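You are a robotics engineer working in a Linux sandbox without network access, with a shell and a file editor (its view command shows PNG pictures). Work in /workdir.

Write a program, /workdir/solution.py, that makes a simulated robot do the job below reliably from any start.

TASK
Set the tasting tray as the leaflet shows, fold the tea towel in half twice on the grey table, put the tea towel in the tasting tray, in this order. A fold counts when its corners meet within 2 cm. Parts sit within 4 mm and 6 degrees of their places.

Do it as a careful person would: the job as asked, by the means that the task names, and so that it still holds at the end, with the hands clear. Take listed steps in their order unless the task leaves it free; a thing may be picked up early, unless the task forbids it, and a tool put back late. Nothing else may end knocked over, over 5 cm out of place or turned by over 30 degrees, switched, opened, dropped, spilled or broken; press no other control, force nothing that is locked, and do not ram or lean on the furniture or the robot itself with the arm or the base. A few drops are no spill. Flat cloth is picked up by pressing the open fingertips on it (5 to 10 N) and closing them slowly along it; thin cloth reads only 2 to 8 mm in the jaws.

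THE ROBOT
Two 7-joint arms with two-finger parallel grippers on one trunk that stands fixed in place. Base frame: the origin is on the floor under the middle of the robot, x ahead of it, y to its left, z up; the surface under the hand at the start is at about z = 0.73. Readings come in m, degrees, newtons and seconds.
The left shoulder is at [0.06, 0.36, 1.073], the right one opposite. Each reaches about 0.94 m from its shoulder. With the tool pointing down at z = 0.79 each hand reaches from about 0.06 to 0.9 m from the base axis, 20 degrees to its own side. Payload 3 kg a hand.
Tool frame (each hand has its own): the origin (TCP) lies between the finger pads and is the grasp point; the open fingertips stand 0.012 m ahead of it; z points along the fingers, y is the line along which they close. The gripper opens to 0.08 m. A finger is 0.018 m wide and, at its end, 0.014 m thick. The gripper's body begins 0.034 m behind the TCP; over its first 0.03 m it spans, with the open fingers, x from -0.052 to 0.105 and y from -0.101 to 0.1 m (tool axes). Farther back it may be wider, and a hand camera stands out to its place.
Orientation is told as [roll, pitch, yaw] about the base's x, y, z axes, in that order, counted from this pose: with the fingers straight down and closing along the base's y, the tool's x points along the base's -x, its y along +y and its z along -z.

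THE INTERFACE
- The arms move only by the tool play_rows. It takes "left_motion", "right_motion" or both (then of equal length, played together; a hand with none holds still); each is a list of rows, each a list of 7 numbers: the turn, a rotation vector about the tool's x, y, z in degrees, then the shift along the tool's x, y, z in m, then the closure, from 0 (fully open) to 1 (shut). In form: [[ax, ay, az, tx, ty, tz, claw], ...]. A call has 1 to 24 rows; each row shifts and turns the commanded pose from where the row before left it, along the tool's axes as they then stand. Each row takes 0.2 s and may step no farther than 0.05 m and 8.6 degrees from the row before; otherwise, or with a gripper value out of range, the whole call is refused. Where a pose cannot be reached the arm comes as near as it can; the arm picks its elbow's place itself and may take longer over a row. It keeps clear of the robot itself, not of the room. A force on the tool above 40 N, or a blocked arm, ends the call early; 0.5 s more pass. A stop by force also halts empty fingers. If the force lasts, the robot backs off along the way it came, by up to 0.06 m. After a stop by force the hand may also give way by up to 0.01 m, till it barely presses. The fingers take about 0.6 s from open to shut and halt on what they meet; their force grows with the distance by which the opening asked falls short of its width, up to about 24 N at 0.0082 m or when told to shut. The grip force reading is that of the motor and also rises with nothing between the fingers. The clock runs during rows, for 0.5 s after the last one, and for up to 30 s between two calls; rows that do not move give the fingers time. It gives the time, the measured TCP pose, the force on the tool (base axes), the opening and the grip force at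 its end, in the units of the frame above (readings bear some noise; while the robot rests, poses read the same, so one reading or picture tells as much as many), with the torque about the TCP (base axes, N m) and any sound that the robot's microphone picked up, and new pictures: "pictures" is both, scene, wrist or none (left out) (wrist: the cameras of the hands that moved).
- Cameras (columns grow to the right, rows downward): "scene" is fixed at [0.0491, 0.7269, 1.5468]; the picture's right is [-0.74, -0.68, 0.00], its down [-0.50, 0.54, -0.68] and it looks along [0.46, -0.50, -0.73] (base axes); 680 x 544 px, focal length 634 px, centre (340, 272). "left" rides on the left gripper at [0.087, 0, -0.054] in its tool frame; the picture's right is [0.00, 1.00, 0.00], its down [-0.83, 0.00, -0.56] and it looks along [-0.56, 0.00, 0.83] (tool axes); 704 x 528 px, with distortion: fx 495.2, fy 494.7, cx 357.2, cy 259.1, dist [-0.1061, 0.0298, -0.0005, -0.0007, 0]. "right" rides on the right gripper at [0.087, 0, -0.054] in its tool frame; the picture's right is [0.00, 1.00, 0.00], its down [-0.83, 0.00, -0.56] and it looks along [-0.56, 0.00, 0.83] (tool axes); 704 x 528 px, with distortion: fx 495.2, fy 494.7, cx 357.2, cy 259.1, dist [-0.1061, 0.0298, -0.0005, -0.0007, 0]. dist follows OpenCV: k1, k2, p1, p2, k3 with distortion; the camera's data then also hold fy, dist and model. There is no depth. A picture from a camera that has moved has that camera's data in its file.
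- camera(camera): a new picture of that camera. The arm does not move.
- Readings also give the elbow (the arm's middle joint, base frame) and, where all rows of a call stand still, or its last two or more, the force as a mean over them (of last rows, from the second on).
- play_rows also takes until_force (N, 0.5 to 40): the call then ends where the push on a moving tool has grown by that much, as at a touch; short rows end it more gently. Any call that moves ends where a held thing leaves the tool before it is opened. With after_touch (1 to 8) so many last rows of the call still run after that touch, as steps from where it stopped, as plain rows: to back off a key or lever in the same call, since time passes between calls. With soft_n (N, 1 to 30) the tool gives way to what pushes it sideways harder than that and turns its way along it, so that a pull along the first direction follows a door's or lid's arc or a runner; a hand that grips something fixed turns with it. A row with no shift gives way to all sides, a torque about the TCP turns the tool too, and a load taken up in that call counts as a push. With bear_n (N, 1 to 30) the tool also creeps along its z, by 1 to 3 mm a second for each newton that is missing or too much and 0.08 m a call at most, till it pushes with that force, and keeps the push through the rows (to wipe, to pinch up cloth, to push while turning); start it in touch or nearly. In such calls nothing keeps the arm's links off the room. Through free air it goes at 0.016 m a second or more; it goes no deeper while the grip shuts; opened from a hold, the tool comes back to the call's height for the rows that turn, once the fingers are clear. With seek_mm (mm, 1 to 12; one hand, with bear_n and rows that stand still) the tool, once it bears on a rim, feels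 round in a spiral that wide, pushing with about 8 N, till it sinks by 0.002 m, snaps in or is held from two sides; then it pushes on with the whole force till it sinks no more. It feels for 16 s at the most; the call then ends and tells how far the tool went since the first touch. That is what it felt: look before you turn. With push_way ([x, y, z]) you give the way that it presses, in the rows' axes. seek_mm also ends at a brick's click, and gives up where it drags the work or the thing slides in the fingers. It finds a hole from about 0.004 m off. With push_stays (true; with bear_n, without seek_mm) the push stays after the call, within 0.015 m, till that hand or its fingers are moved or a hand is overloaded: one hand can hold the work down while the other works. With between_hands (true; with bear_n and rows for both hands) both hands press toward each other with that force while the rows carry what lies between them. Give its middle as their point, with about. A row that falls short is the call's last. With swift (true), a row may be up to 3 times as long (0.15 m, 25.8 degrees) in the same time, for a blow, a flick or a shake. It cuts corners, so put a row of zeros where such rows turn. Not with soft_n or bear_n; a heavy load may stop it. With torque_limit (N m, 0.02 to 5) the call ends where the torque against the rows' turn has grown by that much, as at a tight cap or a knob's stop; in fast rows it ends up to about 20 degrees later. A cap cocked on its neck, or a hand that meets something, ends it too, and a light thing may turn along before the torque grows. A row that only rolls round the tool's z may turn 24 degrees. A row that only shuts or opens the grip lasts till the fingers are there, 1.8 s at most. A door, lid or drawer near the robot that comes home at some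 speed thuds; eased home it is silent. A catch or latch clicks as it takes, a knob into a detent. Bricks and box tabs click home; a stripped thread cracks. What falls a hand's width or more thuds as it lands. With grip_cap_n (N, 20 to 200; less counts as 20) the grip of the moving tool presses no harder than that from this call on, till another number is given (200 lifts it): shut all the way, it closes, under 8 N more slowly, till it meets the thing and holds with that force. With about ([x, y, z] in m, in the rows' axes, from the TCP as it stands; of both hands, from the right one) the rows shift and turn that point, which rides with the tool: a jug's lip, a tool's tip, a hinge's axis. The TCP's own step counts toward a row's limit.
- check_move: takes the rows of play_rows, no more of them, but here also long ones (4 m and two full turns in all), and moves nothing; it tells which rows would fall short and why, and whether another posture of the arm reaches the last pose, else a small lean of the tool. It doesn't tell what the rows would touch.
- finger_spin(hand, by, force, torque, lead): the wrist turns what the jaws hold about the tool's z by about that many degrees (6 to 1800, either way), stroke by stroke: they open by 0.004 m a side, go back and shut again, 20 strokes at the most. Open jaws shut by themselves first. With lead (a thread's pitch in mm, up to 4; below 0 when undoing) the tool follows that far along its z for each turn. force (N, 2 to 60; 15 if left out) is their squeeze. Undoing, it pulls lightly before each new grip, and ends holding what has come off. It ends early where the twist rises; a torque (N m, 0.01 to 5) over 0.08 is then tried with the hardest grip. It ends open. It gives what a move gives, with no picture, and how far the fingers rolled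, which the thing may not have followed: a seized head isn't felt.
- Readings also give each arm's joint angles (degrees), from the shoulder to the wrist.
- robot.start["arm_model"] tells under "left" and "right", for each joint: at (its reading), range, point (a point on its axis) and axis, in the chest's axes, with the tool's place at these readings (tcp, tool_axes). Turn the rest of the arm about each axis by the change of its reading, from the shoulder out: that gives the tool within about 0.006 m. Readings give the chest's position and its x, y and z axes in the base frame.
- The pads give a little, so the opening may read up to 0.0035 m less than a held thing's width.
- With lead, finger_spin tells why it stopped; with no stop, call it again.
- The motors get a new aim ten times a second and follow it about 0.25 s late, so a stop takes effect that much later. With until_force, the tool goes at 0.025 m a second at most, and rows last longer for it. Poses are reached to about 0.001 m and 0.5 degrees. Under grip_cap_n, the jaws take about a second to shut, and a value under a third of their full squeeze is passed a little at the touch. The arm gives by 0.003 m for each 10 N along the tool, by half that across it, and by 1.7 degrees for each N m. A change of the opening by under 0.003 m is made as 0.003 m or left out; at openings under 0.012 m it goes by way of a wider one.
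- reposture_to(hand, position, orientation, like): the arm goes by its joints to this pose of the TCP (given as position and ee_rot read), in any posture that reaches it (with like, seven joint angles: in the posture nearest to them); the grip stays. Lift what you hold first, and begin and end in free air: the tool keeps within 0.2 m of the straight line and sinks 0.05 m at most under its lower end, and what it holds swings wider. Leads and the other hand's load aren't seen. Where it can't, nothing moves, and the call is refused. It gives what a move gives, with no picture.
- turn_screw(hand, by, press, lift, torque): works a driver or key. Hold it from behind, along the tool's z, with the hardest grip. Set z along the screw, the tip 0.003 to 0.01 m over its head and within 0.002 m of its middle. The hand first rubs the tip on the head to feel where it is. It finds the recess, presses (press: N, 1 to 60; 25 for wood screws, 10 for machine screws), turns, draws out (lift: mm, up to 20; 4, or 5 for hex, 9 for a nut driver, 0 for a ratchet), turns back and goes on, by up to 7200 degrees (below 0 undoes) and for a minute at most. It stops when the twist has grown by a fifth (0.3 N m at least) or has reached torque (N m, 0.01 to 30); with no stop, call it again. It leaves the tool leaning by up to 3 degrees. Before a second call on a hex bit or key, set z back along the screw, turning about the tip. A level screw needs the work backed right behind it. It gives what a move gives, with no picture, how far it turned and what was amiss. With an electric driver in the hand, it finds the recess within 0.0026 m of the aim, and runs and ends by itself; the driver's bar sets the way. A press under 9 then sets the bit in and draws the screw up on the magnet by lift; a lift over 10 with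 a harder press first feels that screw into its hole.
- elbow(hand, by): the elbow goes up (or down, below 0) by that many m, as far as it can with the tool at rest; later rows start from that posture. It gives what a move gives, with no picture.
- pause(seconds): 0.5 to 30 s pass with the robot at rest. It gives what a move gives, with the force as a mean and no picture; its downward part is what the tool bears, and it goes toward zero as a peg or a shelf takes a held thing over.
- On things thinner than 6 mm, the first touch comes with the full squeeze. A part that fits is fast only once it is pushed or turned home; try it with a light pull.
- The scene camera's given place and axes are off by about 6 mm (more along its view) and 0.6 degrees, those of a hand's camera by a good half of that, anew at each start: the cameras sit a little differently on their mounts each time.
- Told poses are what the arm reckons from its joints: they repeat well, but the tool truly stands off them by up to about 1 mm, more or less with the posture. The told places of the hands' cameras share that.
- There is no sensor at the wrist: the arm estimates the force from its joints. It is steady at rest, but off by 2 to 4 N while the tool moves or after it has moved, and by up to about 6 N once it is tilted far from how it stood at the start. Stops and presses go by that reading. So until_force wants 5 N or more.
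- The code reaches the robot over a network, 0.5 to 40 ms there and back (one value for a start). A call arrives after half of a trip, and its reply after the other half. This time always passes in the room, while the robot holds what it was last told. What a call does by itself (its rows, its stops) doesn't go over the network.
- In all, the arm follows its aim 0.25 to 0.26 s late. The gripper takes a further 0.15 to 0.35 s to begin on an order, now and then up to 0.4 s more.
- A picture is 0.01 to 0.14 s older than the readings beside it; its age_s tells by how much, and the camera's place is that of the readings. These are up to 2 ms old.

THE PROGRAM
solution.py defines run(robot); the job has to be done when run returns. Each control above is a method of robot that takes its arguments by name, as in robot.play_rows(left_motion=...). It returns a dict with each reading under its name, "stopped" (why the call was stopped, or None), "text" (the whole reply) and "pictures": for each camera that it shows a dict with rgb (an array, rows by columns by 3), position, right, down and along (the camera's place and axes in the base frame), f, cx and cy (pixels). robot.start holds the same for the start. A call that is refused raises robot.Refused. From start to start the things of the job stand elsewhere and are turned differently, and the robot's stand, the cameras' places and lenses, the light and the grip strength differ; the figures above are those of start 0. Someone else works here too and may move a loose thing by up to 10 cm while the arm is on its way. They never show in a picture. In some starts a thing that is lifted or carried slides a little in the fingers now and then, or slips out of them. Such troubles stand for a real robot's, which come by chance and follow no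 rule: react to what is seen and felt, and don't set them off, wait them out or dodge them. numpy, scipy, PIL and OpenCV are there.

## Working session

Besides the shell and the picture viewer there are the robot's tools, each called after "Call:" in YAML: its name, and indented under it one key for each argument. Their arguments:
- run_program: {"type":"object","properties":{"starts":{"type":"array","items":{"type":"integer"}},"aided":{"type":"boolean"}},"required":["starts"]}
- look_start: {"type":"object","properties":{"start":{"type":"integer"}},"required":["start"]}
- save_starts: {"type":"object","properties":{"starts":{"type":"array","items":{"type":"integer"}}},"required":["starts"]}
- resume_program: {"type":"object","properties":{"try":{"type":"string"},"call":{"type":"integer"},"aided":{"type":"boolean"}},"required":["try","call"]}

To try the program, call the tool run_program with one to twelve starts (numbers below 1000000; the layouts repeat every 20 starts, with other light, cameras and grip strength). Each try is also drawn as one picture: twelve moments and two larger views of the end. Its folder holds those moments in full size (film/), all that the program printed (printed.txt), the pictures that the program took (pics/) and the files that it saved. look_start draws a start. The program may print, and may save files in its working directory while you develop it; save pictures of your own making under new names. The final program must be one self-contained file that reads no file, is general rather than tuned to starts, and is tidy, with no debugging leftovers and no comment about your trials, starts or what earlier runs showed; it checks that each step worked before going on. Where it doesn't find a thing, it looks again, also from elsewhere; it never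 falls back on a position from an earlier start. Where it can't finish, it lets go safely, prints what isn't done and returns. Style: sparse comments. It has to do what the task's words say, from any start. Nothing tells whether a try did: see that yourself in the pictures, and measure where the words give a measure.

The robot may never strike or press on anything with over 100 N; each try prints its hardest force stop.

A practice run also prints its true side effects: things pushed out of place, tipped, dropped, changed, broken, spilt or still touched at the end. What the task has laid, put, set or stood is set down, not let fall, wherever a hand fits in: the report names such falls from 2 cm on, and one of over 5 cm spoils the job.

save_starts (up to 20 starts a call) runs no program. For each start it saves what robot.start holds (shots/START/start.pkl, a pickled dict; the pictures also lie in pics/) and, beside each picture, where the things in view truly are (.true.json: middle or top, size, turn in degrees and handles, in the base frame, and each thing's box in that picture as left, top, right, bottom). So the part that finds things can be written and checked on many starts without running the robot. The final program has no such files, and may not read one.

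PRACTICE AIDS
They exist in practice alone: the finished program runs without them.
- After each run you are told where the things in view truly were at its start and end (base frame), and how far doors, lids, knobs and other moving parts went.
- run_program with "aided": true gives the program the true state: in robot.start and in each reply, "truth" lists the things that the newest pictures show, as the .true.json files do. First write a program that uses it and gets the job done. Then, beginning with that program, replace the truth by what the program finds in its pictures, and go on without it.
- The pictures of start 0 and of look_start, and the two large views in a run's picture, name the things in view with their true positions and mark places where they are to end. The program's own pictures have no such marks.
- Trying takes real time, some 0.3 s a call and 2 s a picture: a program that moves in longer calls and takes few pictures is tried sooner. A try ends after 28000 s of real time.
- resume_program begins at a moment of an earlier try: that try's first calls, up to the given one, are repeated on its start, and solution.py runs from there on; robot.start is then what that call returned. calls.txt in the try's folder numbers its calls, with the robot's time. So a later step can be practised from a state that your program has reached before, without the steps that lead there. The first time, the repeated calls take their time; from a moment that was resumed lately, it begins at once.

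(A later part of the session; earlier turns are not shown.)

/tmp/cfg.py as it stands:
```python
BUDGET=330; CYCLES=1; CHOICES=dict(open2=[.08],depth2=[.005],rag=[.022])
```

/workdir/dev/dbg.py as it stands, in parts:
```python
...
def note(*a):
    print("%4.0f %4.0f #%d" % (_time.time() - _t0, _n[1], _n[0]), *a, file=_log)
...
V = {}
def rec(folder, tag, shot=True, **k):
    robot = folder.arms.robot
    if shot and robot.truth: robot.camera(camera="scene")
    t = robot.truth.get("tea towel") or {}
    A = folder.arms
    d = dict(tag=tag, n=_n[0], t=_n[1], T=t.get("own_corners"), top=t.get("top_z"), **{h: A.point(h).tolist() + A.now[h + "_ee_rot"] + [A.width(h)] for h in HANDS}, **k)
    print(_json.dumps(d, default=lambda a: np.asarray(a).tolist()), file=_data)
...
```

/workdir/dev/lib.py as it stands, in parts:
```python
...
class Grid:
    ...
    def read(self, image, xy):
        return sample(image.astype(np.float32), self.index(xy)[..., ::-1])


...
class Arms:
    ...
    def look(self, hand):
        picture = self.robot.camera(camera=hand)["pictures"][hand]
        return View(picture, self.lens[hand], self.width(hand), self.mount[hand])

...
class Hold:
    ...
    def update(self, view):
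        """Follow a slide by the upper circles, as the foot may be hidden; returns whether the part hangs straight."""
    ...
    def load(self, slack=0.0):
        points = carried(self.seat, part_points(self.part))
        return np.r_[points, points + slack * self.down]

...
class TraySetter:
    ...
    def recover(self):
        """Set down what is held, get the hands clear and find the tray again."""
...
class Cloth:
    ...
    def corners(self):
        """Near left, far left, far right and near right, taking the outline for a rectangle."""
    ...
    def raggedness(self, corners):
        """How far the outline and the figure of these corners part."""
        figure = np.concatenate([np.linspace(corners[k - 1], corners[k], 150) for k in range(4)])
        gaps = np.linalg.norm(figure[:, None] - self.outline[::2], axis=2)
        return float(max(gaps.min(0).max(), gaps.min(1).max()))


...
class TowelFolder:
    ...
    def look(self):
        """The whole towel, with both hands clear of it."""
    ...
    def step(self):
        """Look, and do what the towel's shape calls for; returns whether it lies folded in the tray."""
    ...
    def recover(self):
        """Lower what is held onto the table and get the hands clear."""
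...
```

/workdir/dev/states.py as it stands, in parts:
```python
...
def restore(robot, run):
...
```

```bash
cd /workdir && cat src/40_tray.py
```

```text
# ---------------------------------------------------------------- setting the tray

SEARCH = [np.zeros(2)] + [r * way(a) for r, first in ((0.0016, 0), (0.003, 30)) for a in range(first, 360, 60)]


def part_points(part):
    return outline([(h, part.radius) for h in (0, part.height / 2, part.height)], count=12)[0]


def grasp_pose(part, foot, yaw, lean):
    """The tool's pose with its pads on the upper end of the part."""
    axes = tool(yaw, lean)
    height = part.tips + 0.012 * np.cos(np.radians(lean)) + 0.008 * abs(np.sin(np.radians(lean)))
    middle = min(height - 0.003, (part.tips + part.height) / 2)
    return foot + UP * middle + axes[:, 2] * (height - middle) / axes[2, 2], axes


class Hold:
    """Where a part sits in the fingers. Its edges, as seen right after gripping, tell if it slides or swings."""

    def __init__(self, part, hand, view, foot):
        self.part, self.hand = part, hand
        self.points, self.tangents = outline(part.face + part.sides, heading(view.place - foot), 55, 60)
        self.down = -view.hand[2, :3]
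        self.seat = np.linalg.inv(view.hand) @ frame(foot, np.eye(3))
        self.seat[1, 3] = 0
        nudges = [frame([x, y, 0], np.eye(3)) @ self.seat for x, y in block((-0.003, 0.003), (-0.003, 0.003), (0, 0), 0.0004)[:, :2]]
        sharpness = self.profiles(view, nudges)[..., 4:9].max(-1).mean(-1)
        self.seat[1, 3] = nudges[sharpness.argmax()][1, 3]
        self.first, self.slide = self.seat, 0.0
        self.edges = self.profiles(view, [self.seat])[0]
        self.edges -= self.edges.mean(-1, keepdims=True)

    def profiles(self, view, seats):
        """For each seat and each circle of the part, the mean edge strength across it."""
        poses = view.hand @ np.array(seats)
        uv, ahead = (view.project(p @ poses[:, :3, :3].transpose(0, 2, 1) + poses[:, None, :3, 3])
                     for p in (self.points, self.points + 0.0005 * self.tangents))
        normal = (ahead - uv)[..., ::-1] * [1, -1] / (np.linalg.norm(ahead - uv, axis=-1, keepdims=True) + 1e-9)
        across = sample(view.log, uv[:, :, None] + normal[:, :, None] * np.linspace(-8.5, 8.5, 14)[:, None])
        slope = np.linalg.norm(np.diff(across, axis=2), axis=-1)
        return (slope / (slope + 0.06)).reshape(len(seats), len(self.part.face + self.part.sides), -1, 13).mean(2)

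    def moved(self, slide, swing):
        return frame(slide * self.down, Rotation.from_euler("y", swing, degrees=True).as_matrix()) @ self.first

    def best(self, view, slides, swings, circles):
        trials = [(slide, swing) for slide in slides for swing in swings]
        now, then = self.profiles(view, [self.moved(*t) for t in trials])[:, :circles], self.edges[:circles]
        now -= now.mean(-1, keepdims=True)
        power = (then ** 2).sum()
        match = (now * then).sum((1, 2)) / np.sqrt(power * np.maximum((now ** 2).sum((1, 2)), 0.5 * power))
        return float(match.max()), trials[match.argmax()]

    def update(self, view):
        """Follow a slide by the upper circles, as the foot may be hidden; returns whether the part hangs straight."""
        upper = sum(height > 0.005 for height, _ in self.part.face + self.part.sides)
        still = self.best(view, self.slide + np.array([-0.0003, 0, 0.0003]), [0], upper)[0]
        slid, (slide, _) = self.best(view, np.arange(-0.01, 0.02, 0.0003), [0], upper)
        note("   hold", round(still, 2), round(slid, 2), round(slide * 1e3, 1))
        if max(still, slid) < 0.6:
            swung, motion = self.best(view, np.arange(-0.003, 0.012, 0.0006), np.arange(-30, 30.1, 1.2), None)
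            note("   swung", round(swung, 2), round(motion[0] * 1e3, 1), round(motion[1], 1))
            if swung > 0.8:
                self.seat = self.moved(*motion)
                return abs(motion[1]) < 3
        if slid > still + 0.15:
            self.slide = slide
        self.seat = self.moved(self.slide, 0)
        return max(still, slid) > 0.4

    def load(self, slack=0.0):
        points = carried(self.seat, part_points(self.part))
        return np.r_[points, points + slack * self.down]

    def pose_for(self, foot, yaw):
        """The tool's pose that stands the part upright on this point."""
        upright = self.seat[:3, :3].T
        axes = spin(yaw - heading(upright[:, 1]) + 90) @ upright
        return foot - axes @ self.seat[:3, 3], axes

    def mask(self, view):
        corners = view.project(carried(view.hand, self.load() * 1.05), True)
        cv2.fillConvexPoly(view.free, cv2.convexHull(corners.astype(np.int32)), 0)


class TraySetter:
    def __init__(self, bench):
        self.bench, self.arms = bench, bench.arms
        self.hold = None

    def goal(self, part):
        return at(self.bench.tray.pocket(part.pocket), part.seat)

    def survey(self, wanted):
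        """Look over the table until the wanted part is found."""
        bench = self.bench
        spots = [(0.12, 0.27), (0.08, 0.33), (0.14, 0.05), (0.1, 0.48), (0.0, 0.2), (0.22, 0.25), (0.1, -0.15)]
        views = []
        bench.loose.pop(wanted, None)
        for k, spot in enumerate(spots):
            views.append(bench.look_at("right", at(bench.tray.spot(*spot)), 0.5, 12 * (k % 2), 30 - 18 * (k % 2)))
            bench.note_borders(views[-1])
            self.note_parts(views)
            missing = [p for p in LEAFLET_ORDER if bench.foot_of(p) is None]
            if bench.leaflet and wanted not in missing and (not missing or k >= 3):
                return
        if wanted not in bench.loose:
            raise Trouble(f"the {wanted.name} was not found")

    def note_parts(self, views):
        bench = self.bench
        grid = Grid(bench.tray.row - [0.2, 0.3], bench.tray.row + [0.42, 0.7], 0.001)
        taken = [bench.foot_of(p) for p in bench.seated]
        found = {}
        for part in LEAFLET_ORDER:
            if part in bench.seated:
                continue
            for score, xy in spot_part(views[-1], part, grid, count=4):
                if score > (0.55 if part.colour in (is_grey, is_green) else 0.3) and all(dist(xy, t) > 0.028 for t in taken):
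                    if part.colour is is_grey and CUP not in bench.seated:
                        score = self.agreement(views, part, xy)
                    found[part] = max(found.get(part, (0.35, None)), (score, xy), key=lambda f: f[0])
        bench.loose.update({part: at(xy) for part, (_, xy) in found.items() if xy is not None})
        note("  parts", {p.name: (round(s, 2), None if xy is None else xy.round(3).tolist()) for p, (s, xy) in found.items()})

    @staticmethod
    def agreement(views, part, xy):
        """Cup and basket have the same rim. It coincides between views only at its true height, and the cup's is white."""
        feet = [(view, fit_part(view, part, at(xy))) for view in views if view.sees(at(xy, part.height))]
        feet = [(view, foot) for view, foot in feet if foot is not None and dist(foot, xy) < 0.02]
        if len(feet) < 2 or (min(whiteness(view, part, foot) for view, foot in feet) > 0.27) != (part is CUP):
            return 0.0
        return float(ramp(np.median([dist(foot, xy) for _, foot in feet[:-1]]), 0.006, 0.001))

    def inspect(self, part, foot):
        """Where the part stands near this place, seen aslant and from above, and whether it stands level."""
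        views = [self.bench.look_at("right", foot + UP * part.height, 0.19, 0, pitch) for pitch in (0, 34)]
        foot = locate(views, part, foot)
        note("  inspect", part.name, None if foot is None else (((foot - self.goal(part)) * 1e3).round(1), [round(fit_level(v, part.face, foot)[1], 2) for v in views]), self.arms.robot.truth[TRUE[part.name]]["tilt"])
        return foot, foot is not None and fit_level(views[0], part.face, foot, give=0.003)[1] > 0.72

    def stance(self, hand, part, foot, lean, width, without):
        """The best turn of the hand at this place: (cost, yaw)."""
        body, options = hand_points(width), []
        for yaw in range(-100, 101, 10):
            point, axes = grasp_pose(part, foot, yaw, lean)
            gap = self.bench.room(body @ axes.T + point, without)
            effort = max(strain(hand, point, axes), strain(hand, point + 0.07 * UP, axes))
            options.append((ramp(gap, 0.016, 0.004) + 10 * ramp(gap, 0.004, -0.02) + effort ** 2
                            + 10 * ramp(effort, 0.85, 1.2) + abs(yaw) / 300, yaw))
        return min(options)

    def plan(self, hand, part, goal):
        """(cost, lean, yaw to take it, yaw to put it down); the lean stays, so the part stays upright."""
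        foot, options = self.bench.loose[part], []
        stack = [part, part.under, part.under and part.under.under]
        for lean in (0, 10, -10, 18, -18, 26):
            take = self.stance(hand, part, foot, lean, min(part.grip + 0.022, 0.08), stack if foot[2] > TABLE + 0.02 else [part])
            put = self.stance(hand, part, goal, lean, part.grip + 0.012, stack)
            options.append((take[0] + put[0] + abs(lean) / 40, lean, take[1], put[1]))
        return min(options)

    def take(self, hand, part, lean, yaw):
        bench, arms = self.bench, self.arms
        arms.opening[hand] = min(part.grip + 0.022, 0.08)
        place = bench.loose[part]
        point, axes = grasp_pose(part, place, yaw, lean)
        bench.travel(hand, point + 0.075 * UP, axes, margin=0.02)
        view = arms.look(hand)
        foot = fit_part(view, part, place)
        if foot is None or dist(foot, place) > 0.012:
            raise Trouble(f"the {part.name} is not where it was")
        if part is CUP and whiteness(view, part, foot) < 0.2:
            raise Trouble("this is not the cup")
        point = grasp_pose(part, foot, yaw, lean)[0]
        stopped = arms.move(hand, np.r_[point[:2], foot[2] + part.height + 0.022], axes, 0.025)
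        score, xy = spot_part(arms.look(hand), part, Grid.around(foot, 0.04, 0.0007), foot[2] - TABLE, 1)[0]
        if stopped or score < 0.15 or dist(xy, foot) > 0.005:
            raise Trouble(f"the {part.name} has moved")
        if arms.move(hand, point, axes, 0.005, until_force=12) or arms.settle(hand, point, axes):
            raise Trouble(f"the fingers met something at the {part.name}")
        arms.grip([hand], 0.0)
        hold = Hold(part, hand, arms.look(hand), foot)
        note("  grip", arms.width(hand), (hold.seat[:3, 3] * 1e3).round(1))
        if abs(arms.width(hand) - part.grip) > 0.004:
            raise Trouble(f"the {part.name} is not well in the fingers")
        del bench.loose[part]
        self.hold = hold

    def holding(self):
        return self.hold and abs(self.arms.width(self.hold.hand) - self.hold.part.grip) < 0.005

    def check(self, straight=True):
        if not self.holding():
            raise Trouble(f"the {self.hold.part.name} slipped out")
        view = self.arms.look(self.hold.hand)
        if not self.hold.update(view) and straight:
            raise Trouble(f"the {self.hold.part.name} has turned in the fingers")
        self.hold.mask(view)
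        return view

    def carry(self, foot, yaw):
        hold = self.hold
        self.bench.travel(hold.hand, *hold.pose_for(foot, yaw), hold.load(0.008), margin=0.006, step=0.03)

    def sight(self, view, part):
        """The middle of the opening that the part goes into."""
        tray = self.bench.tray
        if part.under:
            foot = fit_part(view, part.under, self.goal(part.under))
        else:
            radius = POCKETS[part.pocket][1]
            grid = Grid.around(tray.pocket(part.pocket), radius + 0.016, 0.0007)
            rgb, valid = view.chart(grid, DECK)
            (score, index), = peaks(ring_score(edge_field(np.log(rgb + 8), valid, 0.8), [radius], grid.cell), 1, 1)
            foot, share = fit_level(view, [(DECK, radius)], at(grid.xy(index)))
            foot = foot if score > 0.25 and share > 0.5 else None
        if foot is None:
            raise Trouble(f"the place for the {part.name} was not seen")
        note("  sight", ((foot[:2] - tray.pocket(part.pocket)) * 1e3).round(1))
        tray.row = tray.row + foot[:2] - tray.pocket(part.pocket)
        return foot[:2]

    def insert(self, xy, yaw):
        """Try the aim, then a ring round it, until the part sinks in."""
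        arms, hold = self.arms, self.hold
        part, hand = hold.part, hold.hand
        self.bench.travel(hand, *hold.pose_for(at(xy, part.entry + 0.014), yaw), hold.load(), margin=0.002, step=0.025)
        for offset in SEARCH:
            self.check()
            above, axes = hold.pose_for(at(xy + offset, part.entry + 0.003), yaw)
            if arms.settle(hand, above, axes, 0.01):
                break
            free = arms.force(hand)[2]
            arms.move(hand, above - 0.007 * UP, axes, 0.0025)
            note("  probe", (offset * 1e3).round(1), round((above[2] - arms.point(hand)[2] - 0.003) * 1e3, 1), arms.force(hand))
            if above[2] - arms.point(hand)[2] > 0.0053 and arms.force(hand)[2] - free < 7:
                home = np.r_[arms.point(hand)[:2], above[2] - 0.003 - part.entry + part.seat]
                if arms.point(hand)[2] > home[2] + 0.008:
                    arms.move(hand, home + 0.004 * UP, axes, 0.005, until_force=12)
                arms.move(hand, home, axes, 0.002, until_force=9)
                note("  home", round((arms.point(hand)[2] - home[2]) * 1e3, 1), arms.force(hand))
                slide = hold.slide
                self.check(straight=False)
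                if arms.point(hand)[2] - (hold.slide - slide) < home[2] + min(0.009, part.entry - part.seat - 0.002):
                    return
            arms.move(hand, np.r_[arms.point(hand)[:2], above[2] + 0.002], axes, 0.008)
        raise Trouble(f"the {part.name} does not go in")

    def release(self):
        hand, self.hold = self.hold.hand, None
        self.arms.grip([hand], min(self.arms.width(hand) + 0.012, 0.08))
        self.arms.shift([hand], 0.05 * UP, 0.02)

    def free_spot(self, hand):
        """Bare table beside the tray, in easy reach."""
        bench = self.bench
        spots = [at(bench.tray.spot(ahead, left)) for ahead in np.arange(0, 0.25, 0.03) for left in np.arange(0.17, 0.34, 0.03)]
        return max(spots, key=lambda p: min(bench.room(p[None]), 0.07)
                   - 0.05 * max(strain(h, p + 0.06 * UP, tool()) for h in {hand, "right"}))

    def put_down(self, spot, yaw):
        hold = self.hold
        self.arms.shift([hold.hand], 0.015 * UP, 0.015)
        self.carry(spot + 0.016 * UP, yaw)
        self.check(straight=False)
        self.arms.move(hold.hand, *hold.pose_for(spot + 0.006 * UP, yaw), step=0.003, until_force=9)
        self.arms.move(hold.hand, *hold.pose_for(spot - 0.002 * UP, yaw), step=0.003, until_force=9)
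        self.bench.loose[hold.part] = spot
        self.release()

    def set_part(self, part):
        bench = self.bench
        cost, lean, take_yaw, put_yaw = self.plan("right", part, self.goal(part))
        note(" plan", part.name, round(cost, 2), lean, take_yaw, put_yaw)
        if cost > 3:
            spot = self.free_spot("left")
            other = self.plan("left", part, spot)
            if other[0] < cost - 1:
                bench.park("right")
                self.take("left", part, *other[1:3])
                self.put_down(spot, other[3])
                bench.park("left")
                return
        self.take("right", part, lean, take_yaw)
        aside = way(put_yaw) * (2 * part.radius - 0.005)
        self.arms.shift(["right"], 0.016 * UP, 0.008)
        self.carry(at(self.goal(part)[:2] + aside, max(part.entry + 0.018, WALL + 0.016)), put_yaw)
        self.insert(self.sight(self.check(), part), put_yaw)
        self.release()
        bench.loose[part] = self.goal(part)

    def recover(self):
        """Set down what is held, get the hands clear and find the tray again."""
        bench, arms = self.bench, self.arms
        if self.holding():
            hand = self.hold.hand
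            try:
                self.put_down(self.free_spot(hand), heading(arms.axes(hand)[:, 1]) - 90)
            except Trouble:
                if self.holding():
                    raise
        if self.hold:
            point, goal = arms.point(self.hold.hand), self.goal(self.hold.part)
            bench.loose[self.hold.part], self.hold = goal if dist(point, goal) < 0.03 else at(point), None
        for hand in HANDS:
            if arms.point(hand)[2] < TABLE + 0.16:
                arms.grip([hand], min(arms.width(hand) + 0.012, 0.08))
                arms.shift([hand], 0.08 * UP, 0.02)
        bench.park("left")
        bench.find_tray()

    def find(self, part):
        """Bring the part's place up to date; returns whether it sits where it belongs."""
        bench = self.bench
        for surveyed in (False, True):
            if part in bench.loose and bench.tray.gap(bench.loose[part]) < 0:
                foot, level = self.inspect(part, bench.loose[part])
                if foot is not None:
                    bench.loose[part] = foot
                    return level and dist(foot, self.goal(part)) < 0.006 and abs(foot[2] - self.goal(part)[2]) < 0.004
            if not surveyed:
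                self.survey(part)
        return False

    def recheck(self):
        """Whatever no longer shows in its place counts as loose again."""
        bench = self.bench
        view = bench.find_tray()
        for part in (CUP_LID, TIMER, CADDY_LID):
            foot = fit_part(view, part, self.goal(part))
            if foot is None or dist(foot, self.goal(part)) > 0.005:
                bench.seated.remove(part)
                bench.loose[part] = self.goal(part)

    def run(self):
        bench = self.bench
        for rechecks in range(3):
            for part in LEAFLET_ORDER:
                for _ in range(8):
                    try:
                        if part in bench.seated:
                            break
                        if self.find(part):
                            del bench.loose[part]
                            bench.seated.append(part)
                        else:
                            self.set_part(part)
                    except Trouble as trouble:
                        note("TROUBLE", trouble, self.arms.robot.truth.get(TRUE[part.name]))
                        self.recover()
                if part not in bench.seated:
                    raise Trouble(f"the {part.name} could not be set")
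            if rechecks < 2:
                self.recheck()
            if not bench.loose:
                return
```

```bash
cd /workdir && ls runs/043_start13 runs/043_start13/pics | head -60; cat runs/043_start13/log.txt | tail -40; sed -n 205,225p runs/043_start13/calls.txt | cut -c1-150; cat dev/x1.py; cat dev/xp.py | head -50
```

```text
runs/043_start13:
calls.txt
data.txt
film
film.png
lens.pkl
log.txt
pics
printed.txt
solution.py
state.pkl
trace.txt

runs/043_start13/pics:
000_left.json
000_left.png
000_right.json
000_right.png
000_scene.json
000_scene.png
003_right.json
003_right.png
006_right.json
006_right.png
008_right.json
008_right.png
011_right.json
011_right.png
013_right.json
013_right.png
016_right.json
016_right.png
020_left.json
020_left.png
022_left.json
022_left.png
025_left.json
025_left.png
029_right.json
029_right.png
032_right.json
032_right.png
034_right.json
034_right.png
037_right.json
037_right.png
041_right.json
041_right.png
045_right.json
045_right.png
047_right.json
047_right.png
054_right.json
054_right.png
059_right.json
059_right.png
061_right.json
061_right.png
064_right.json
064_right.png
 592  550 #359 LOOK 2 area 0.0336 True [147. 247.  80. 225.] rag 28 T[[593,-152,6],[626,-123,5],[647,-114,1],[591,-106,5]] o0.26 S66/66 [[515, 89], [661, 90], [610, -152], [532, -135]]
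 599  557 #363    press left 17.2 [-2.6 -2.8  5.8] [0.4, 0.0, -45.2]
 615  565 #365   pinched [0.0]
 615  565 #365 TROUBLE the towel is not in the fingers
 618  570 #369 LOOK 2 area 0.0335 True [149. 244.  87. 227.] rag 26 T[[586,-160,5],[620,-130,4],[640,-122,1],[584,-114,6]] o0.26 S66/66 [[513, 86], [662, 78], [605, -159], [519, -141]]
 626  576 #373    press left 17.2 [-2.2 -3.1  7.1] [0.4, -0.4, -45.0]
 643  586 #375   pinched [0.0]
 643  586 #375 TROUBLE the towel is not in the fingers
 647  590 #379 LOOK 2 area 0.0334 True [149. 242.  89. 225.] rag 26 T[[577,-169,4],[611,-140,3],[631,-132,1],[575,-124,5]] o0.26 S66/65 [[506, 74], [655, 65], [595, -169], [507, -151]]
 654  597 #383    press left 17.2 [-4.1 -0.1  5.4] [0.3, -0.4, -44.7]
 662  601 #385   pinched [0.0]
 662  601 #385 TROUBLE the towel is not in the fingers
 665  606 #389 LOOK 2 area 0.0331 True [145. 239.  91. 225.] rag 27 T[[574,-176,3],[608,-147,2],[628,-138,1],[572,-131,6]] o0.26 S66/66 [[497, 65], [642, 58], [594, -176], [504, -159]]
 672  613 #393    press left 17.3 [-3.  -1.3  7.6] [0.4, 0.0, -44.9]
 685  622 #395   pinched [0.0]
 685  622 #395 TROUBLE the towel is not in the fingers
 688  626 #399 LOOK 2 area 0.0328 True [148. 236.  96. 225.] rag 22 T[[571,-180,3],[606,-149,2],[626,-143,1],[570,-135,6]] o0.25 S66/66 [[495, 62], [643, 51], [596, -181], [502, -163]]
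 695  636 #404    press right 17.6 [ 0.  -0.9  7.4] [0.3, -0.8, -4.9]
 712  646 #406   pinched [0.0033]
 747  664 #414    press right 21.1 [-1.   0.6  3.8] [-0.2, 0.0, 89.8]
 755  671 #418 LOOK 2 area 0.0438 True [149. 291. 180. 237.] rag 34 T[[741,-415,11],[716,-385,17],[636,-262,1],[583,-277,6]] o0.33 S210/210 [[487, -266], [633, -233], [744, -502], [565, -490]]
 764  679 #422    press right 41.3 [-0.9 -0.1  4.4] [-0.4, 15.1, 89.7]
 773  684 #424   pinched [0.0019]
 798  701 #431 LOOK 2 area 0.0190 True [145. 178. 102. 109.] rag 19 T[[504,-107,4],[565,-119,1],[553,-18,2],[473,-12,1]] o0.15 S141/141 [[436, -67], [538, 35], [586, -136], [488, -162]]
 808  708 #435    press left 24.7 [-1.8 -1.   5.9] [0.3, -0.1, -45.1]
 825  716 #437   pinched [0.0078]
 861  734 #445   tail [516.  89.] 0.231 T[[511,83,10],[551,112,4],[529,297,3],[430,232,1]] o0.26 S215/215
 867  737 #448   tail [515.  87.] 0.233 T[[511,83,10],[551,112,4],[529,297,3],[430,232,1]] o0.26 S215/215
 877  743 #451   tip left [515.  87.] 105 -54
 883  750 #455    press left 15.7 [-1.7 -1.3  4.9] [0.4, -0.2, -54.0]
 892  758 #457   pinched [0.0033]
 926  777 #465   tail [550. -37.] 0.358 T[[523,314,29],[548,302,21],[552,-15,1],[552,-38,1]] o0.38 S354/353
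 933  783 #468   tip left [550. -37.] 103 -9
 937  790 #472    press left 14.9 [-2.7 -1.   5.6] [0.1, -0.3, -9.7]
 950  799 #474   pinched [0.003]
 988  819 #482   tail [557. -93.] 0.414 T[[444,-59,22],[554,-95,6],[521,152,8],[518,304,26]] o0.50 S401/401
 988  819 #482   tip right [557. -93.] 122 28
 997  827 #486    press right 14.8 [-0.4 -0.7  6.3] [0.2, -0.2, 28.6]
1008  835 #488   pinched [0.0033]
1018  842 #491   span 0.419 [0.003, 0.0033]
205 264.0 s play_rows
206 270.9 s play_rows
207 272.4 s play_rows
208 273.7 s play_rows
209 277.0 s play_rows
210 282.0 s play_rows
211 287.4 s play_rows
212 288.1 s play_rows
213 289.2 s play_rows
214 290.7 s play_rows
215 292.0 s play_rows
216 295.2 s play_rows
217 299.9 s reposture_to
218 303.1 s play_rows
219 303.1 s camera
220 306.0 s play_rows
221 306.9 s play_rows
222 310.8 s play_rows
223 311.8 s play_rows
224 314.2 s play_rows
225 315.0 s play_rows
def run(robot):
    b = restore(robot, RUN)
    f = TowelFolder(b)
    draw_variants(np.random.default_rng(0))
    for _ in range(STEPS):
        try:
            if f.folds == 2 and not V["carry"]:
                c = f.look(); rec(f, "look", corners=c.corners()); break
            if f.step(): break
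        except Trouble as t:
            note("TROUBLE", t); f.recover()
def run(robot):
    b = restore(robot, RUN); f = TowelFolder(b); A = f.arms
    V.update(dict(bias0=0, bias1=0, inset=.029, y=.05, rel=.02, rise=.002, open3=.05, depth3=.003, open2=.08, depth2=.007), **VV)
    f.folds = FROM; f.place = np.array(PLACE)
    for k in range(FROM, TO):
        c = f.look().corners(); rec(f, "look", False, corners=c)
        if k == 0: f.fold(c, .05, .0025)
        if k == 1: f.fold(c, V["open2"], V["depth2"])
        if k == 2: f.line_up(c)
        if k == 3: f.put_in_tray(c)
    c = f.look().corners(); rec(f, "look", corners=c)
```

```bash
cd /workdir && cat dev/top.py dev/pics.py dev/zoom.py dev/dat.py; grep -n "#2[01][0-9]\|#1[89][0-9]\|#22[0-9]" runs/043_start13/log.txt | cut -c1-220; python3 - <<'E'
import json,glob
print(open('shots/0/pics/000_scene.true.json').read()[:3000] if glob.glob('shots/0/pics/000_scene.true.json') else glob.glob('shots/0/*/*'))
E
```

```text
import sys; sys.path.insert(0,'/workdir/dev')
from t6 import *
import json
# top.py half scale cols run@n,n : rectified hand picture at or before call n, with true corners
half,scale,cols=float(sys.argv[1]),float(sys.argv[2]),int(sys.argv[3]); out=[];names=[]
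for a in sys.argv[4:]:
    run,ks=a.split('@'); S,log=load(run); D={r['n']:r for r in map(json.loads,open(f'/workdir/runs/{run}/data.txt'))}
    for k in map(int,ks.split(',')):
        T=np.array(D[k]['T']); v=S[max(c for c in S if c<=k and S[c].hand in HANDS)].view()
        cl=Cloth(v,Grid.around(T.mean(0)[:2],.42,.001),tray_of(run))
        g=Grid.around(cl.middle,half,.001/scale); rgb,ok=v.chart(g,.003); im=np.ascontiguousarray((rgb*ok[...,None]).astype(np.uint8)[...,::-1])
        for i,p in enumerate(T):
            q=tuple(int(round(x)) for x in g.index(p[:2])[::-1]); cv2.circle(im,q,2,(0,0,255),-1); cv2.putText(im,str(i),(q[0]+4,q[1]+4+3*i),0,.4,(0,255,255))
        out.append(im); names.append(f'{run}@{k}')
mont(out,'/workdir/view/a.png',cols,1,names)
import sys; sys.path.insert(0,'/workdir/dev')
from load import *
# pics.py scale cols run@n,n,... (scene pictures are cropped round the table)
scale,cols=float(sys.argv[1]),int(sys.argv[2]); out=[];names=[]
for a in sys.argv[3:]:
    run,ks=a.split('@'); d=f'/workdir/runs/{run}'
    fs=[f for f in sorted(os.listdir(d+'/pics'),key=lambda f:int(f.split('_')[0])) if f.endswith('.png') and not f.startswith('000')]
    ns=[int(l.split()[0][1:]) for l in open(d+'/trace.txt') if ' camera {' in l]
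    F=dict(zip(ns,fs[-len(ns):]))
    for k in ks.split(','):
        f=F[int(k)]; im=cv2.imread(d+'/pics/'+f)
        if 'scene' in f: im=cv2.resize(im[60:420,100:580],(704,528),interpolation=cv2.INTER_CUBIC)
        out.append(im); names.append(f'{run}@{k}')
mont(out,'/workdir/view/a.png',cols,scale,names)
import sys; sys.path.insert(0,'/workdir/dev')
from load import *
import json
# zoom.py cols half run@n,n : scene pictures cropped round the towel
cols,half=int(sys.argv[1]),int(sys.argv[2]); out=[];names=[]
for a in sys.argv[3:]:
    run,ks=a.split('@'); d=f'/workdir/runs/{run}'
    fs=[f for f in sorted(os.listdir(d+'/pics'),key=lambda f:int(f.split('_')[0])) if f.endswith('.png') and not f.startswith('000')]
    ns=[int(l.split()[0][1:]) for l in open(d+'/trace.txt') if ' camera {' in l]
    F=dict(zip(ns,fs[-len(ns):])); D={r['n']:r for r in map(json.loads,open(d+'/data.txt'))}
    for k in ks.split(','):
        f=F[int(k)]; im=cv2.imread(d+'/pics/'+f)
        if 'scene' in f:
            j=json.load(open(d+'/pics/'+f[:-3]+'json')); r=D[int(k)]; T=np.array(r['T'])
            p=T.mean(0); hs=[np.array(r[h][:3]) for h in ('left','right') if r[h][6]<.02]
            if hs: p=(p+np.mean(hs,0))/2
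            v=p-j['position']; u=np.array([v@j['right'],v@j['down']])/(v@j['along'])*j['f']+[j['cx'],j['cy']]
            im=cv2.resize(cv2.getRectSubPix(im,(2*half,2*half),tuple(map(float,u))),(420,420),interpolation=cv2.INTER_CUBIC)
        else: im=cv2.resize(im[:,88:616],(420,420),interpolation=cv2.INTER_AREA)
        out.append(im); names.append(f'{run[:3]}@{k}')
mont(out,'/workdir/view/a.png',cols,1,names)
import json,sys,numpy as np
def rows(run): return [json.loads(l) for l in open(f'/workdir/runs/{run}/data.txt')]
mm=lambda a: str((np.array(a)*1e3).round().astype(int).tolist()).replace(' ','')
if __name__=='__main__':
    for d in rows(sys.argv[1]):
        if len(sys.argv)>2 and not int(sys.argv[2])<=d['n']<=int(sys.argv[3]): continue
        hs=[mm(np.array(d[h][:3])-[0,0,.73])+' w%.1f'%(d[h][6]*1e3) for h in ('left','right') if d[h][2]<.9]
        if d['tag']=='seen': print(d['n'],'seen',mm(d['guess']),d['seen'] and mm(d['seen']))
        elif d['tag']!='flat': print(d['n'],d['tag'],mm(np.array(d['T'])-[0,0,.73]),*hs)
69: 192  212 #182   inspect caddy lid (array([-0.7, -0.4,  1.3]), [0.87, 0.71]) 0
70: 195  214 #184 tray 0.78 Tray(row=array([ 0.45675765, -0.46523535]), yaw=0.0)
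71: 199  214 #184 TRAYDONE (0.3640000000000001, -1.86019653227127e-15) (0.78, -1.86019653227127e-15) [0.175 0.46 ]
72: 203  222 #187 LOOK 0 area 0.0248 True [269. 137. 233. 115.] rag 52 T[[422,97,1],[505,45,1],[700,125,1],[571,22,5]] o0.19 S279/279 [[482, 150], [751, 136], [655, 38], [423, 52]]
73: 203  222 #187   tip left [422.  55.] 102 -13
74: 211  229 #191    press left 15.6 [-2.8 -1.2  7.6] [0.4, -0.3, -13.1]
75: 223  238 #193   pinched [0.003]
76: 264  257 #201   tail [ 497. -109.] 0.43 T[[539,337,16],[543,181,1],[494,-112,4],[541,23,4]] o0.34 S451/451
77: 264  257 #201   tip right [ 497. -109.] 104 10
78: 274  264 #205    press right 14.4 [-0.9 -0.7  5.4] [0.0, -0.4, 10.6]
79: 286  272 #207   pinched [0.0026]
80: 305  282 #210   span 0.486 [0.003, 0.0022]
81: 330  303 #219 LOOK 0 area 0.0659 True [228. 243. 274. 489.] rag 37 T[[419,359,11],[580,207,11],[395,-142,10],[651,-11,1]] o0.51 S502/502 [[392, 352], [579, 222], [652, -10], [410, -137]]
82: 330  303 #219    edge [650.  -9.] [414. 361.] 0.58
83: 330  303 #219    edge [580. 210.] [ 396. -143.] 0.41
84: 330  303 #219    edge [414. 361.] [650.  -9.] 0.5
85: 330  303 #219    edge [650.  -9.] [414. 361.] 0.58
86: 330  303 #219    edge [580. 210.] [ 396. -143.] 0.41
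87: 330  303 #219    edge [414. 361.] [650.  -9.] 0.5
88: 338  315 #225    press left 12.4 [-2.3 -0.6  6.1] [0.0, -0.3, -57.4]
89: 344  318 #227    press right 14.6 [-0.2  0.2  4.6] [0.2, -0.3, 122.3]
90: 356  326 #229   pinched [0.0033, 0.0026]
{"time_s": 0.0, "things": [{"name": "tasting cup", "centre": [0.674, 0.085, 0.763], "size": [0.059, 0.058, 0.066], "yaw": 1.0, "tilt": 0, "foot_top_z": [0.73, 0.796], "box": [306, 188, 339, 234]}, {"name": "infuser basket", "centre": [0.557, -0.083, 0.757], "size": [0.059, 0.058, 0.055], "yaw": -113.0, "tilt": 0, "foot_top_z": [0.73, 0.785], "box": [412, 178, 444, 216]}, {"name": "cup lid", "centre": [0.757, -0.098, 0.743], "size": [0.059, 0.059, 0.026], "yaw": 113.0, "tilt": 0, "foot_top_z": [0.73, 0.756], "box": [340, 152, 368, 171]}, {"name": "sand timer", "centre": [0.636, -0.038, 0.772], "size": [0.032, 0.032, 0.084], "yaw": -11.0, "tilt": 0, "foot_top_z": [0.73, 0.814], "box": [372, 164, 390, 208]}, {"name": "leaf caddy", "centre": [0.549, 0.002, 0.753], "size": [0.039, 0.039, 0.046], "yaw": -152.0, "tilt": 0, "foot_top_z": [0.73, 0.776], "box": [391, 208, 414, 240]}, {"name": "caddy lid", "centre": [0.564, 0.078, 0.742], "size": [0.039, 0.039, 0.024], "yaw": -95.0, "tilt": 0, "foot_top_z": [0.73, 0.754], "box": [359, 238, 380, 256]}, {"name": "tea towel", "centre": [0.613, 0.258, 0.751], "corners": [[0.491, 0.207, 0.733], [0.517, 0.163, 0.745], [0.744, 0.265, 0.733], [0.709, 0.365, 0.731]], "top_z": 0.791, "own_corners": [[0.491, 0.207, 0.733], [0.583, 0.197, 0.731], [0.695, 0.37, 0.733], [0.676, 0.229, 0.745]], "lies_open": 0.19, "box": [191, 254, 359, 320]}, {"name": "grey table", "top": [0.73, 0.065, 0.73], "size": [1.03, 0.61], "yaw": -90.0}, {"name": "tasting tray", "top": [0.693, -0.265, 0.736], "size": [0.198, 0.262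], "yaw": -90.0}, {"name": "tasting tray", "centre": [0.645, -0.265, 0.744], "size": [0.21, 0.37, 0.028], "yaw": -90.0, "tilt": 0, "foot_top_z": [0.73, 0.758], "box": [348, 90, 545, 212]}, {"name": "tasting tray leaflet", "centre": [0.913, 0.095, 0.863], "size": [0.42, 0.193, 0.265], "yaw": -90.0, "tilt": 0, "foot_top_z": [0.73, 0.995], "box": [99, 36, 338, 248]}]}
```

```bash
cd /workdir && python3 - <<'E'
import cv2,numpy as np,json
out=[]
for s in range(0,20):
    im=cv2.imread(f'shots/{s}/pics/000_scene.png'); j=json.load(open(f'shots/{s}/pics/000_scene.true.json'))
    t=[t for t in j['things'] if t['name']=='tea towel'][0]; b=t['box']; c=((b[0]+b[2])/2,(b[1]+b[3])/2)
    out.append(cv2.resize(cv2.getRectSubPix(im,(200,150),c),(300,225),interpolation=cv2.INTER_CUBIC))
    print(s,(np.array(t['own_corners'])*1e3-[0,0,730]).round().astype(int).tolist(),t['top_z'],t['lies_open'])
cv2.imwrite('view/a.png',np.vstack([np.hstack(out[k:k+5]) for k in range(0,20,5)]))
E
```

```text
0 [[491, 207, 3], [583, 197, 1], [695, 370, 3], [676, 229, 15]] 0.791 0.19
1 [[410, 96, 4], [502, 36, 1], [659, 137, 2], [636, 188, 1]] 0.8 0.25Traceback (most recent call last):
  File "<stdin>", line 5, in <module>
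KeyError: 'box'
```

View /workdir/view/a.png

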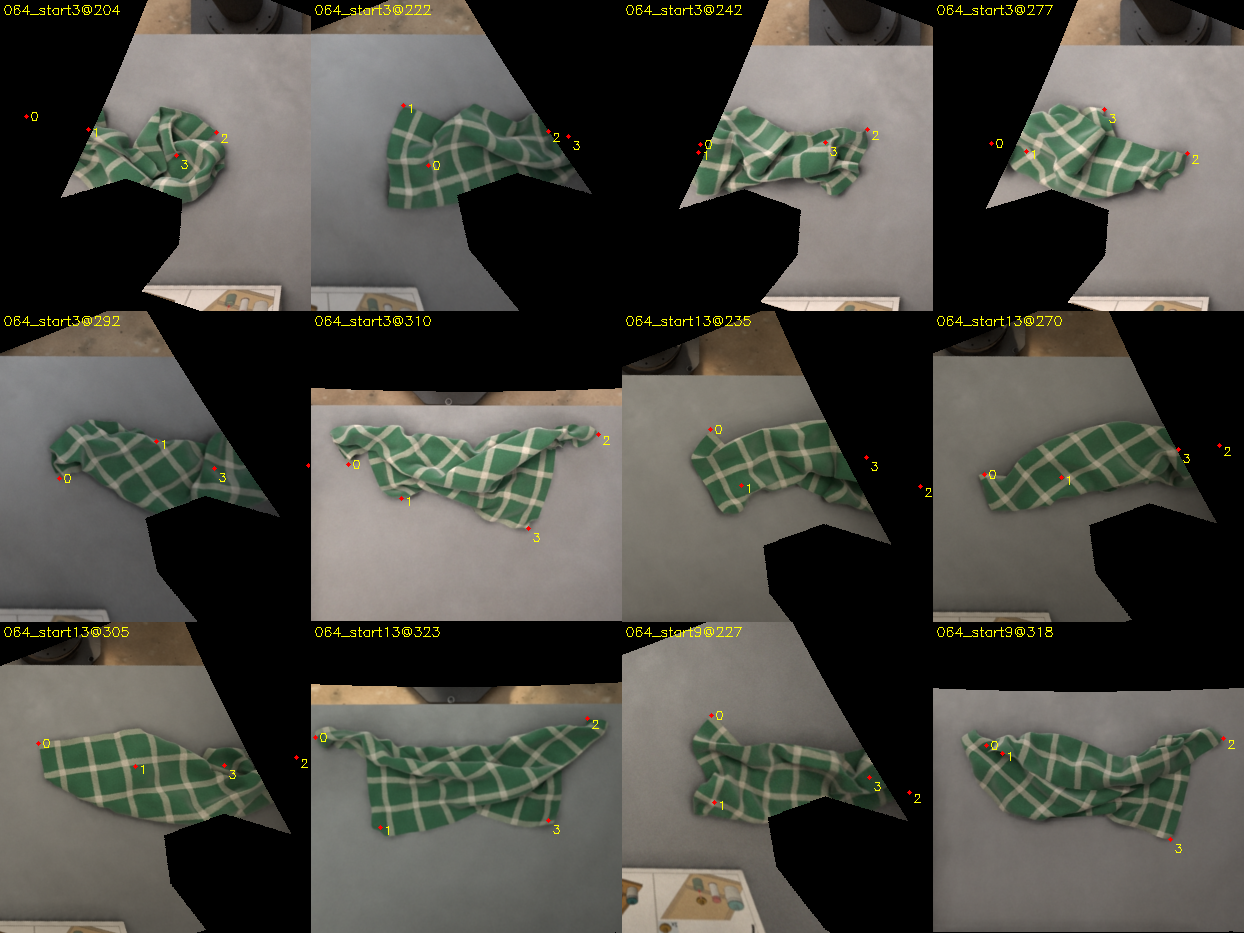

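```bash
cd /workdir && python3 - <<'E'
import cv2,numpy as np,json
out=[]
for s in range(0,20):
    im=cv2.imread(f'shots/{s}/pics/000_scene.png'); j=json.load(open(f'shots/{s}/pics/000_scene.true.json'))
    t=[t for t in j['things'] if t['name']=='tea towel']
    if not t or 'box' not in t[0]: print(s,'none'); continue
    t=t[0]; b=t['box']; c=((b[0]+b[2])/2,(b[1]+b[3])/2)
    out.append(cv2.resize(cv2.getRectSubPix(im,(200,150),c),(300,225),interpolation=cv2.INTER_CUBIC))
    print(s,str((np.array(t['own_corners'])*1e3-[0,0,730]).round().astype(int).tolist()).replace(' ',''),t['top_z'],t['lies_open'])
while len(out)%4: out.append(out[0]*0)
cv2.imwrite('view/a.png',np.vstack([np.hstack(out[k:k+4]) for k in range(0,len(out),4)]))
E
```

```text
0 [[491,207,3],[583,197,1],[695,370,3],[676,229,15]] 0.791 0.19
1 [[410,96,4],[502,36,1],[659,137,2],[636,188,1]] 0.8 0.25
2 none
3 [[465,270,2],[576,240,1],[716,368,2],[685,277,36]] 0.796 0.19
4 [[394,225,1],[494,184,1],[655,294,3],[565,233,39]] 0.798 0.2
5 [[499,234,3],[585,181,1],[769,285,26],[747,312,1]] 0.804 0.22
6 [[513,77,3],[615,87,1],[696,261,1],[690,109,23]] 0.794 0.19
7 [[418,190,1],[496,143,1],[676,262,1],[610,242,1]] 0.798 0.18
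8 [[424,183,2],[522,165,1],[648,326,1],[603,317,1]] 0.796 0.2
9 [[349,224,1],[447,190,1],[590,345,1],[565,367,1]] 0.804 0.2
10 [[465,155,1],[557,153,1],[699,324,1],[644,186,1]] 0.792 0.2
11 [[313,163,1],[407,144,1],[556,292,1],[484,206,25]] 0.794 0.19
12 [[529,294,2],[607,228,1],[789,316,1],[696,260,15]] 0.805 0.19
13 [[422,97,1],[505,45,1],[700,125,1],[571,22,5]] 0.793 0.19
14 [[467,139,2],[549,105,1],[717,232,1],[628,174,33]] 0.786 0.2
15 [[528,102,1],[632,69,1],[788,165,37],[716,74,28]] 0.798 0.19
16 [[523,188,18],[612,166,1],[805,265,1],[673,159,25]] 0.794 0.22
17 [[522,78,1],[619,44,1],[758,236,1],[691,115,43]] 0.795 0.19
18 [[379,250,1],[438,178,1],[663,185,1],[559,224,14]] 0.802 0.22
19 [[487,112,1],[584,112,1],[667,309,1],[682,141,5]] 0.787 0.2
```

View /workdir/view/a.png

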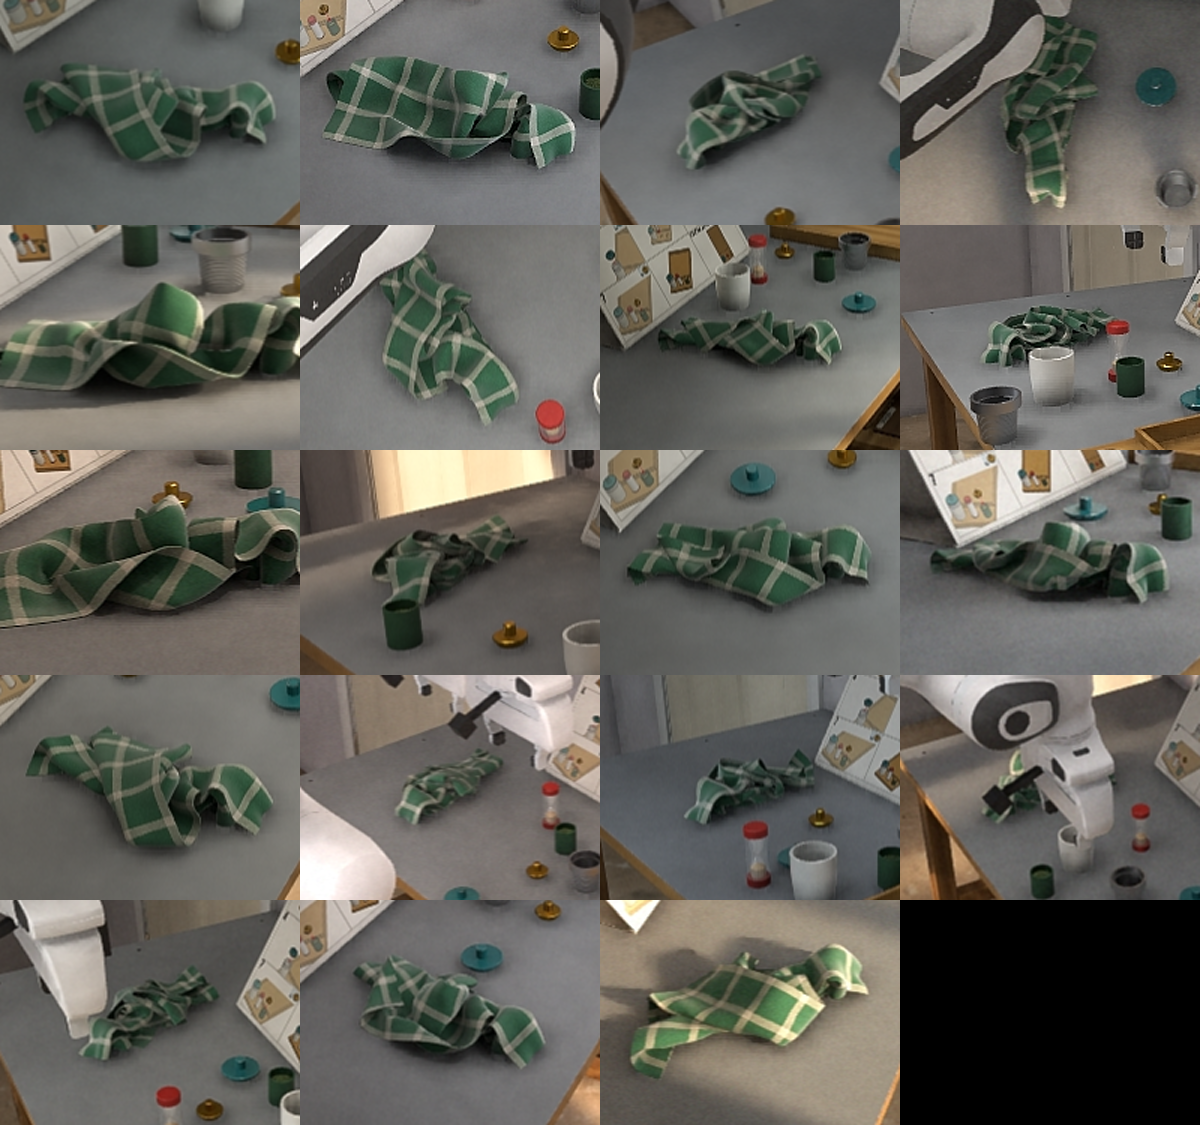

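```bash
cd /workdir && cat > dev/x1.py <<'E'
def run(robot):
    b = restore(robot, RUN)
    f = TowelFolder(b)
    V.update(dict(open2=.08, depth2=.005, rag=.022), **VV)
    if PLACE: f.place = np.array(PLACE)
    f.folds = FOLDS
    for _ in range(STEPS):
        try:
            if f.step(): return
        except Trouble as t:
            note("TROUBLE", t); f.recover()
    c = f.look(); rec(f, "look", corners=c.corners(), rag=c.raggedness(c.corners()))
E
cat > rs <<'E'
#!/bin/bash
# rs RUN STEPS [extra python]: build a towel-only resume program
cd /workdir; echo "RUN='$1'; STEPS=$2; VV={}; PLACE=None; FOLDS=0; $3" > /tmp/cfg.py; ./mk dev/dbg.py dev/states.py dev/x1.py /tmp/cfg.py
E
./rs 012_start13 1 'PLACE=(.52,.11)'; tail -15 dev/states.py | cut -c1-200; python3 dev/top.py .3 1 1 043_start13@219 2>&1 | tail -3; cat dev/t6.py
```

```text
        robot.start = dict(robot.start, pictures={h: robot.camera(camera=h)["pictures"][h] for h in HANDS})
    bench = Bench(robot)
    _pickle.dump(bench.arms.lens, open("lens.pkl", "wb"))
    row, yaw, bench.near_edge, bench.leaflet, mount = STATES[run]
    bench.tray, bench.seated = Tray(np.array(row), yaw), list(LEAFLET_ORDER)
    for h in HANDS:
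        bench.arms.mount[h][:] = mount[h]
        note("mount", h, np.round(bench.arms.mount[h] * 1e3, 1))
    return bench
def towel(bench, shot=True):
    if shot: bench.arms.robot.camera(camera="scene")
    t = bench.arms.robot.truth["tea towel"]
    c = np.array(t["own_corners"])
    note("  TOWEL", c.round(3).tolist(), t["lies_open"], {k: v for k, v in t.items() if k not in ("name", "own_corners", "lies_open", "corners", "box", "centre")})
    return c
import sys; sys.path.insert(0,'/workdir/dev')
import lib; lib.note=lambda *a: print(*a) if VERB else None
from load import *
import pickle
VERB=False
exec(open('/workdir/dev/states.py').readline())
def tray_of(run):
    f=f'/workdir/runs/{run}/state.pkl'
    if os.path.exists(f): s=pickle.load(open(f,'rb')); return Tray(np.array(s[0]),s[1])
    k=run.split('_')[1]
    for n,s in STATES.items():
        if n.split('_')[1]==k: return Tray(np.array(s[0]),s[1])
    return Tray(np.array([.3,-.6]),0)
def draw(run,v,half=None,quad=False,height=.003,scale=1):
    c=v.place+v.pose()[1][:,2]*(v.place[2]-TABLE)/-v.pose()[1][2,2]
    g=Grid.around(c,.42,.001); cl=Cloth(v,g,tray_of(run),height)
    rgb,ok=v.chart(g,height); im=np.ascontiguousarray((rgb*ok[...,None]).astype(np.uint8)[...,::-1])
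    im=cv2.resize(im,None,fx=scale,fy=scale)
    px=lambda p: tuple(int(round((x+.5)*scale-.5)) for x in g.index(p)[::-1])
    for p in cl.outline[::3]: cv2.circle(im,px(p),0,(255,0,255),-1)
    for t in cl.tips(): cv2.line(im,px(t.point),px(t.point+.02*t.inward),(0,255,255),1); cv2.putText(im,str(int(t.angle)),px(t.point-.012*t.inward),0,.4,(0,255,255))
    e=cl.long_edge()
    if e: cv2.line(im,px(e[0].point),px(e[1].point),(255,255,0),1)
    if quad:
        q=cl.corners()
        for p in q: cv2.circle(im,px(p),4,(0,0,255),1)
    m=np.array(px(cl.middle)); h=(np.array(half or (.19,.26))*1000*scale).astype(int)
    im=np.pad(im,((600,600),(600,600),(0,0)))[m[1]+600-h[0]:m[1]+600+h[0],m[0]+600-h[1]:m[0]+600+h[1]]
    return cl,np.ascontiguousarray(im)
if __name__=='__main__':
    out=[];names=[]; VERB=True
    for a in sys.argv[1:]:
        run,ks=a.split('@'); S,log=load(run)
        for k in ks.split(','):
            k=[c for c in S if S[c].hand=='left'][0] if k=='L' else int(k)
            cl,im=draw(run,S[k].view(),quad=True); out.append(im); names.append(f'{run}@{k}')
            q=cl.corners(); print(names[-1],'area %.4f'%cl.area,cl.whole,np.array([dist(q[i],q[i-1]) for i in range(4)])*1e3,'rag %.1f'%(cl.raggedness(q)*1e3))
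    mont(out,'/workdir/view/a.png',3,1,names)
```

Call:
resume_program:
  try: "043_start13"
  call: 219
  aided: true

```text
start 13: the program ran to its end; ended at 359 s after 41 calls; force stops 0; side effects: none; picture: runs/065_start13/film.png
truly, at the start (base frame, m): tasting cup middle [0.458, -0.245, 0.763], turned -105.0 degrees; infuser basket middle [0.634, -0.314, 0.757], turned -176.0 degrees; cup lid middle [0.48, -0.127, 0.743], turned 46.0 degrees; sand timer middle [0.566, -0.193, 0.772], turned -79.0 degrees; leaf caddy middle [0.663, -0.226, 0.753], turned -167.0 degrees; caddy lid middle [0.694, -0.091, 0.742], turned 133.0 degrees; tea towel middle [0.547, 0.088, 0.75], its own corners [[0.422, 0.097, 0.731], [0.505, 0.045, 0.731], [0.7, 0.125, 0.731], [0.571, 0.022, 0.735]], 19% lying open; grey table top [0.68, -0.135, 0.73], turned -90.0 degrees; tasting tray top [0.643, -0.465, 0.736], turned -90.0 degrees; tasting tray middle [0.595, -0.465, 0.744], turned -90.0 degrees
truly, at the end (base frame, m): tasting cup middle [0.458, -0.399, 0.769], turned -105.0 degrees; infuser basket middle [0.458, -0.399, 0.787], turned -175.0 degrees; cup lid middle [0.458, -0.4, 0.821], turned 46.0 degrees; sand timer middle [0.458, -0.474, 0.778], turned -159.0 degrees; leaf caddy middle [0.457, -0.537, 0.759], turned 142.0 degrees; caddy lid middle [0.457, -0.537, 0.787], turned -158.0 degrees; tea towel middle [0.576, 0.033, 0.735], its own corners [[0.668, 0.252, 0.734], [0.476, 0.25, 0.731], [0.448, -0.189, 0.733], [0.672, -0.167, 0.731]], 70% lying open; grey table top [0.68, -0.135, 0.73], turned -90.0 degrees; tasting tray top [0.643, -0.465, 0.736], turned -90.0 degrees; tasting tray middle [0.595, -0.465, 0.744], turned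 -90.0 degrees
```

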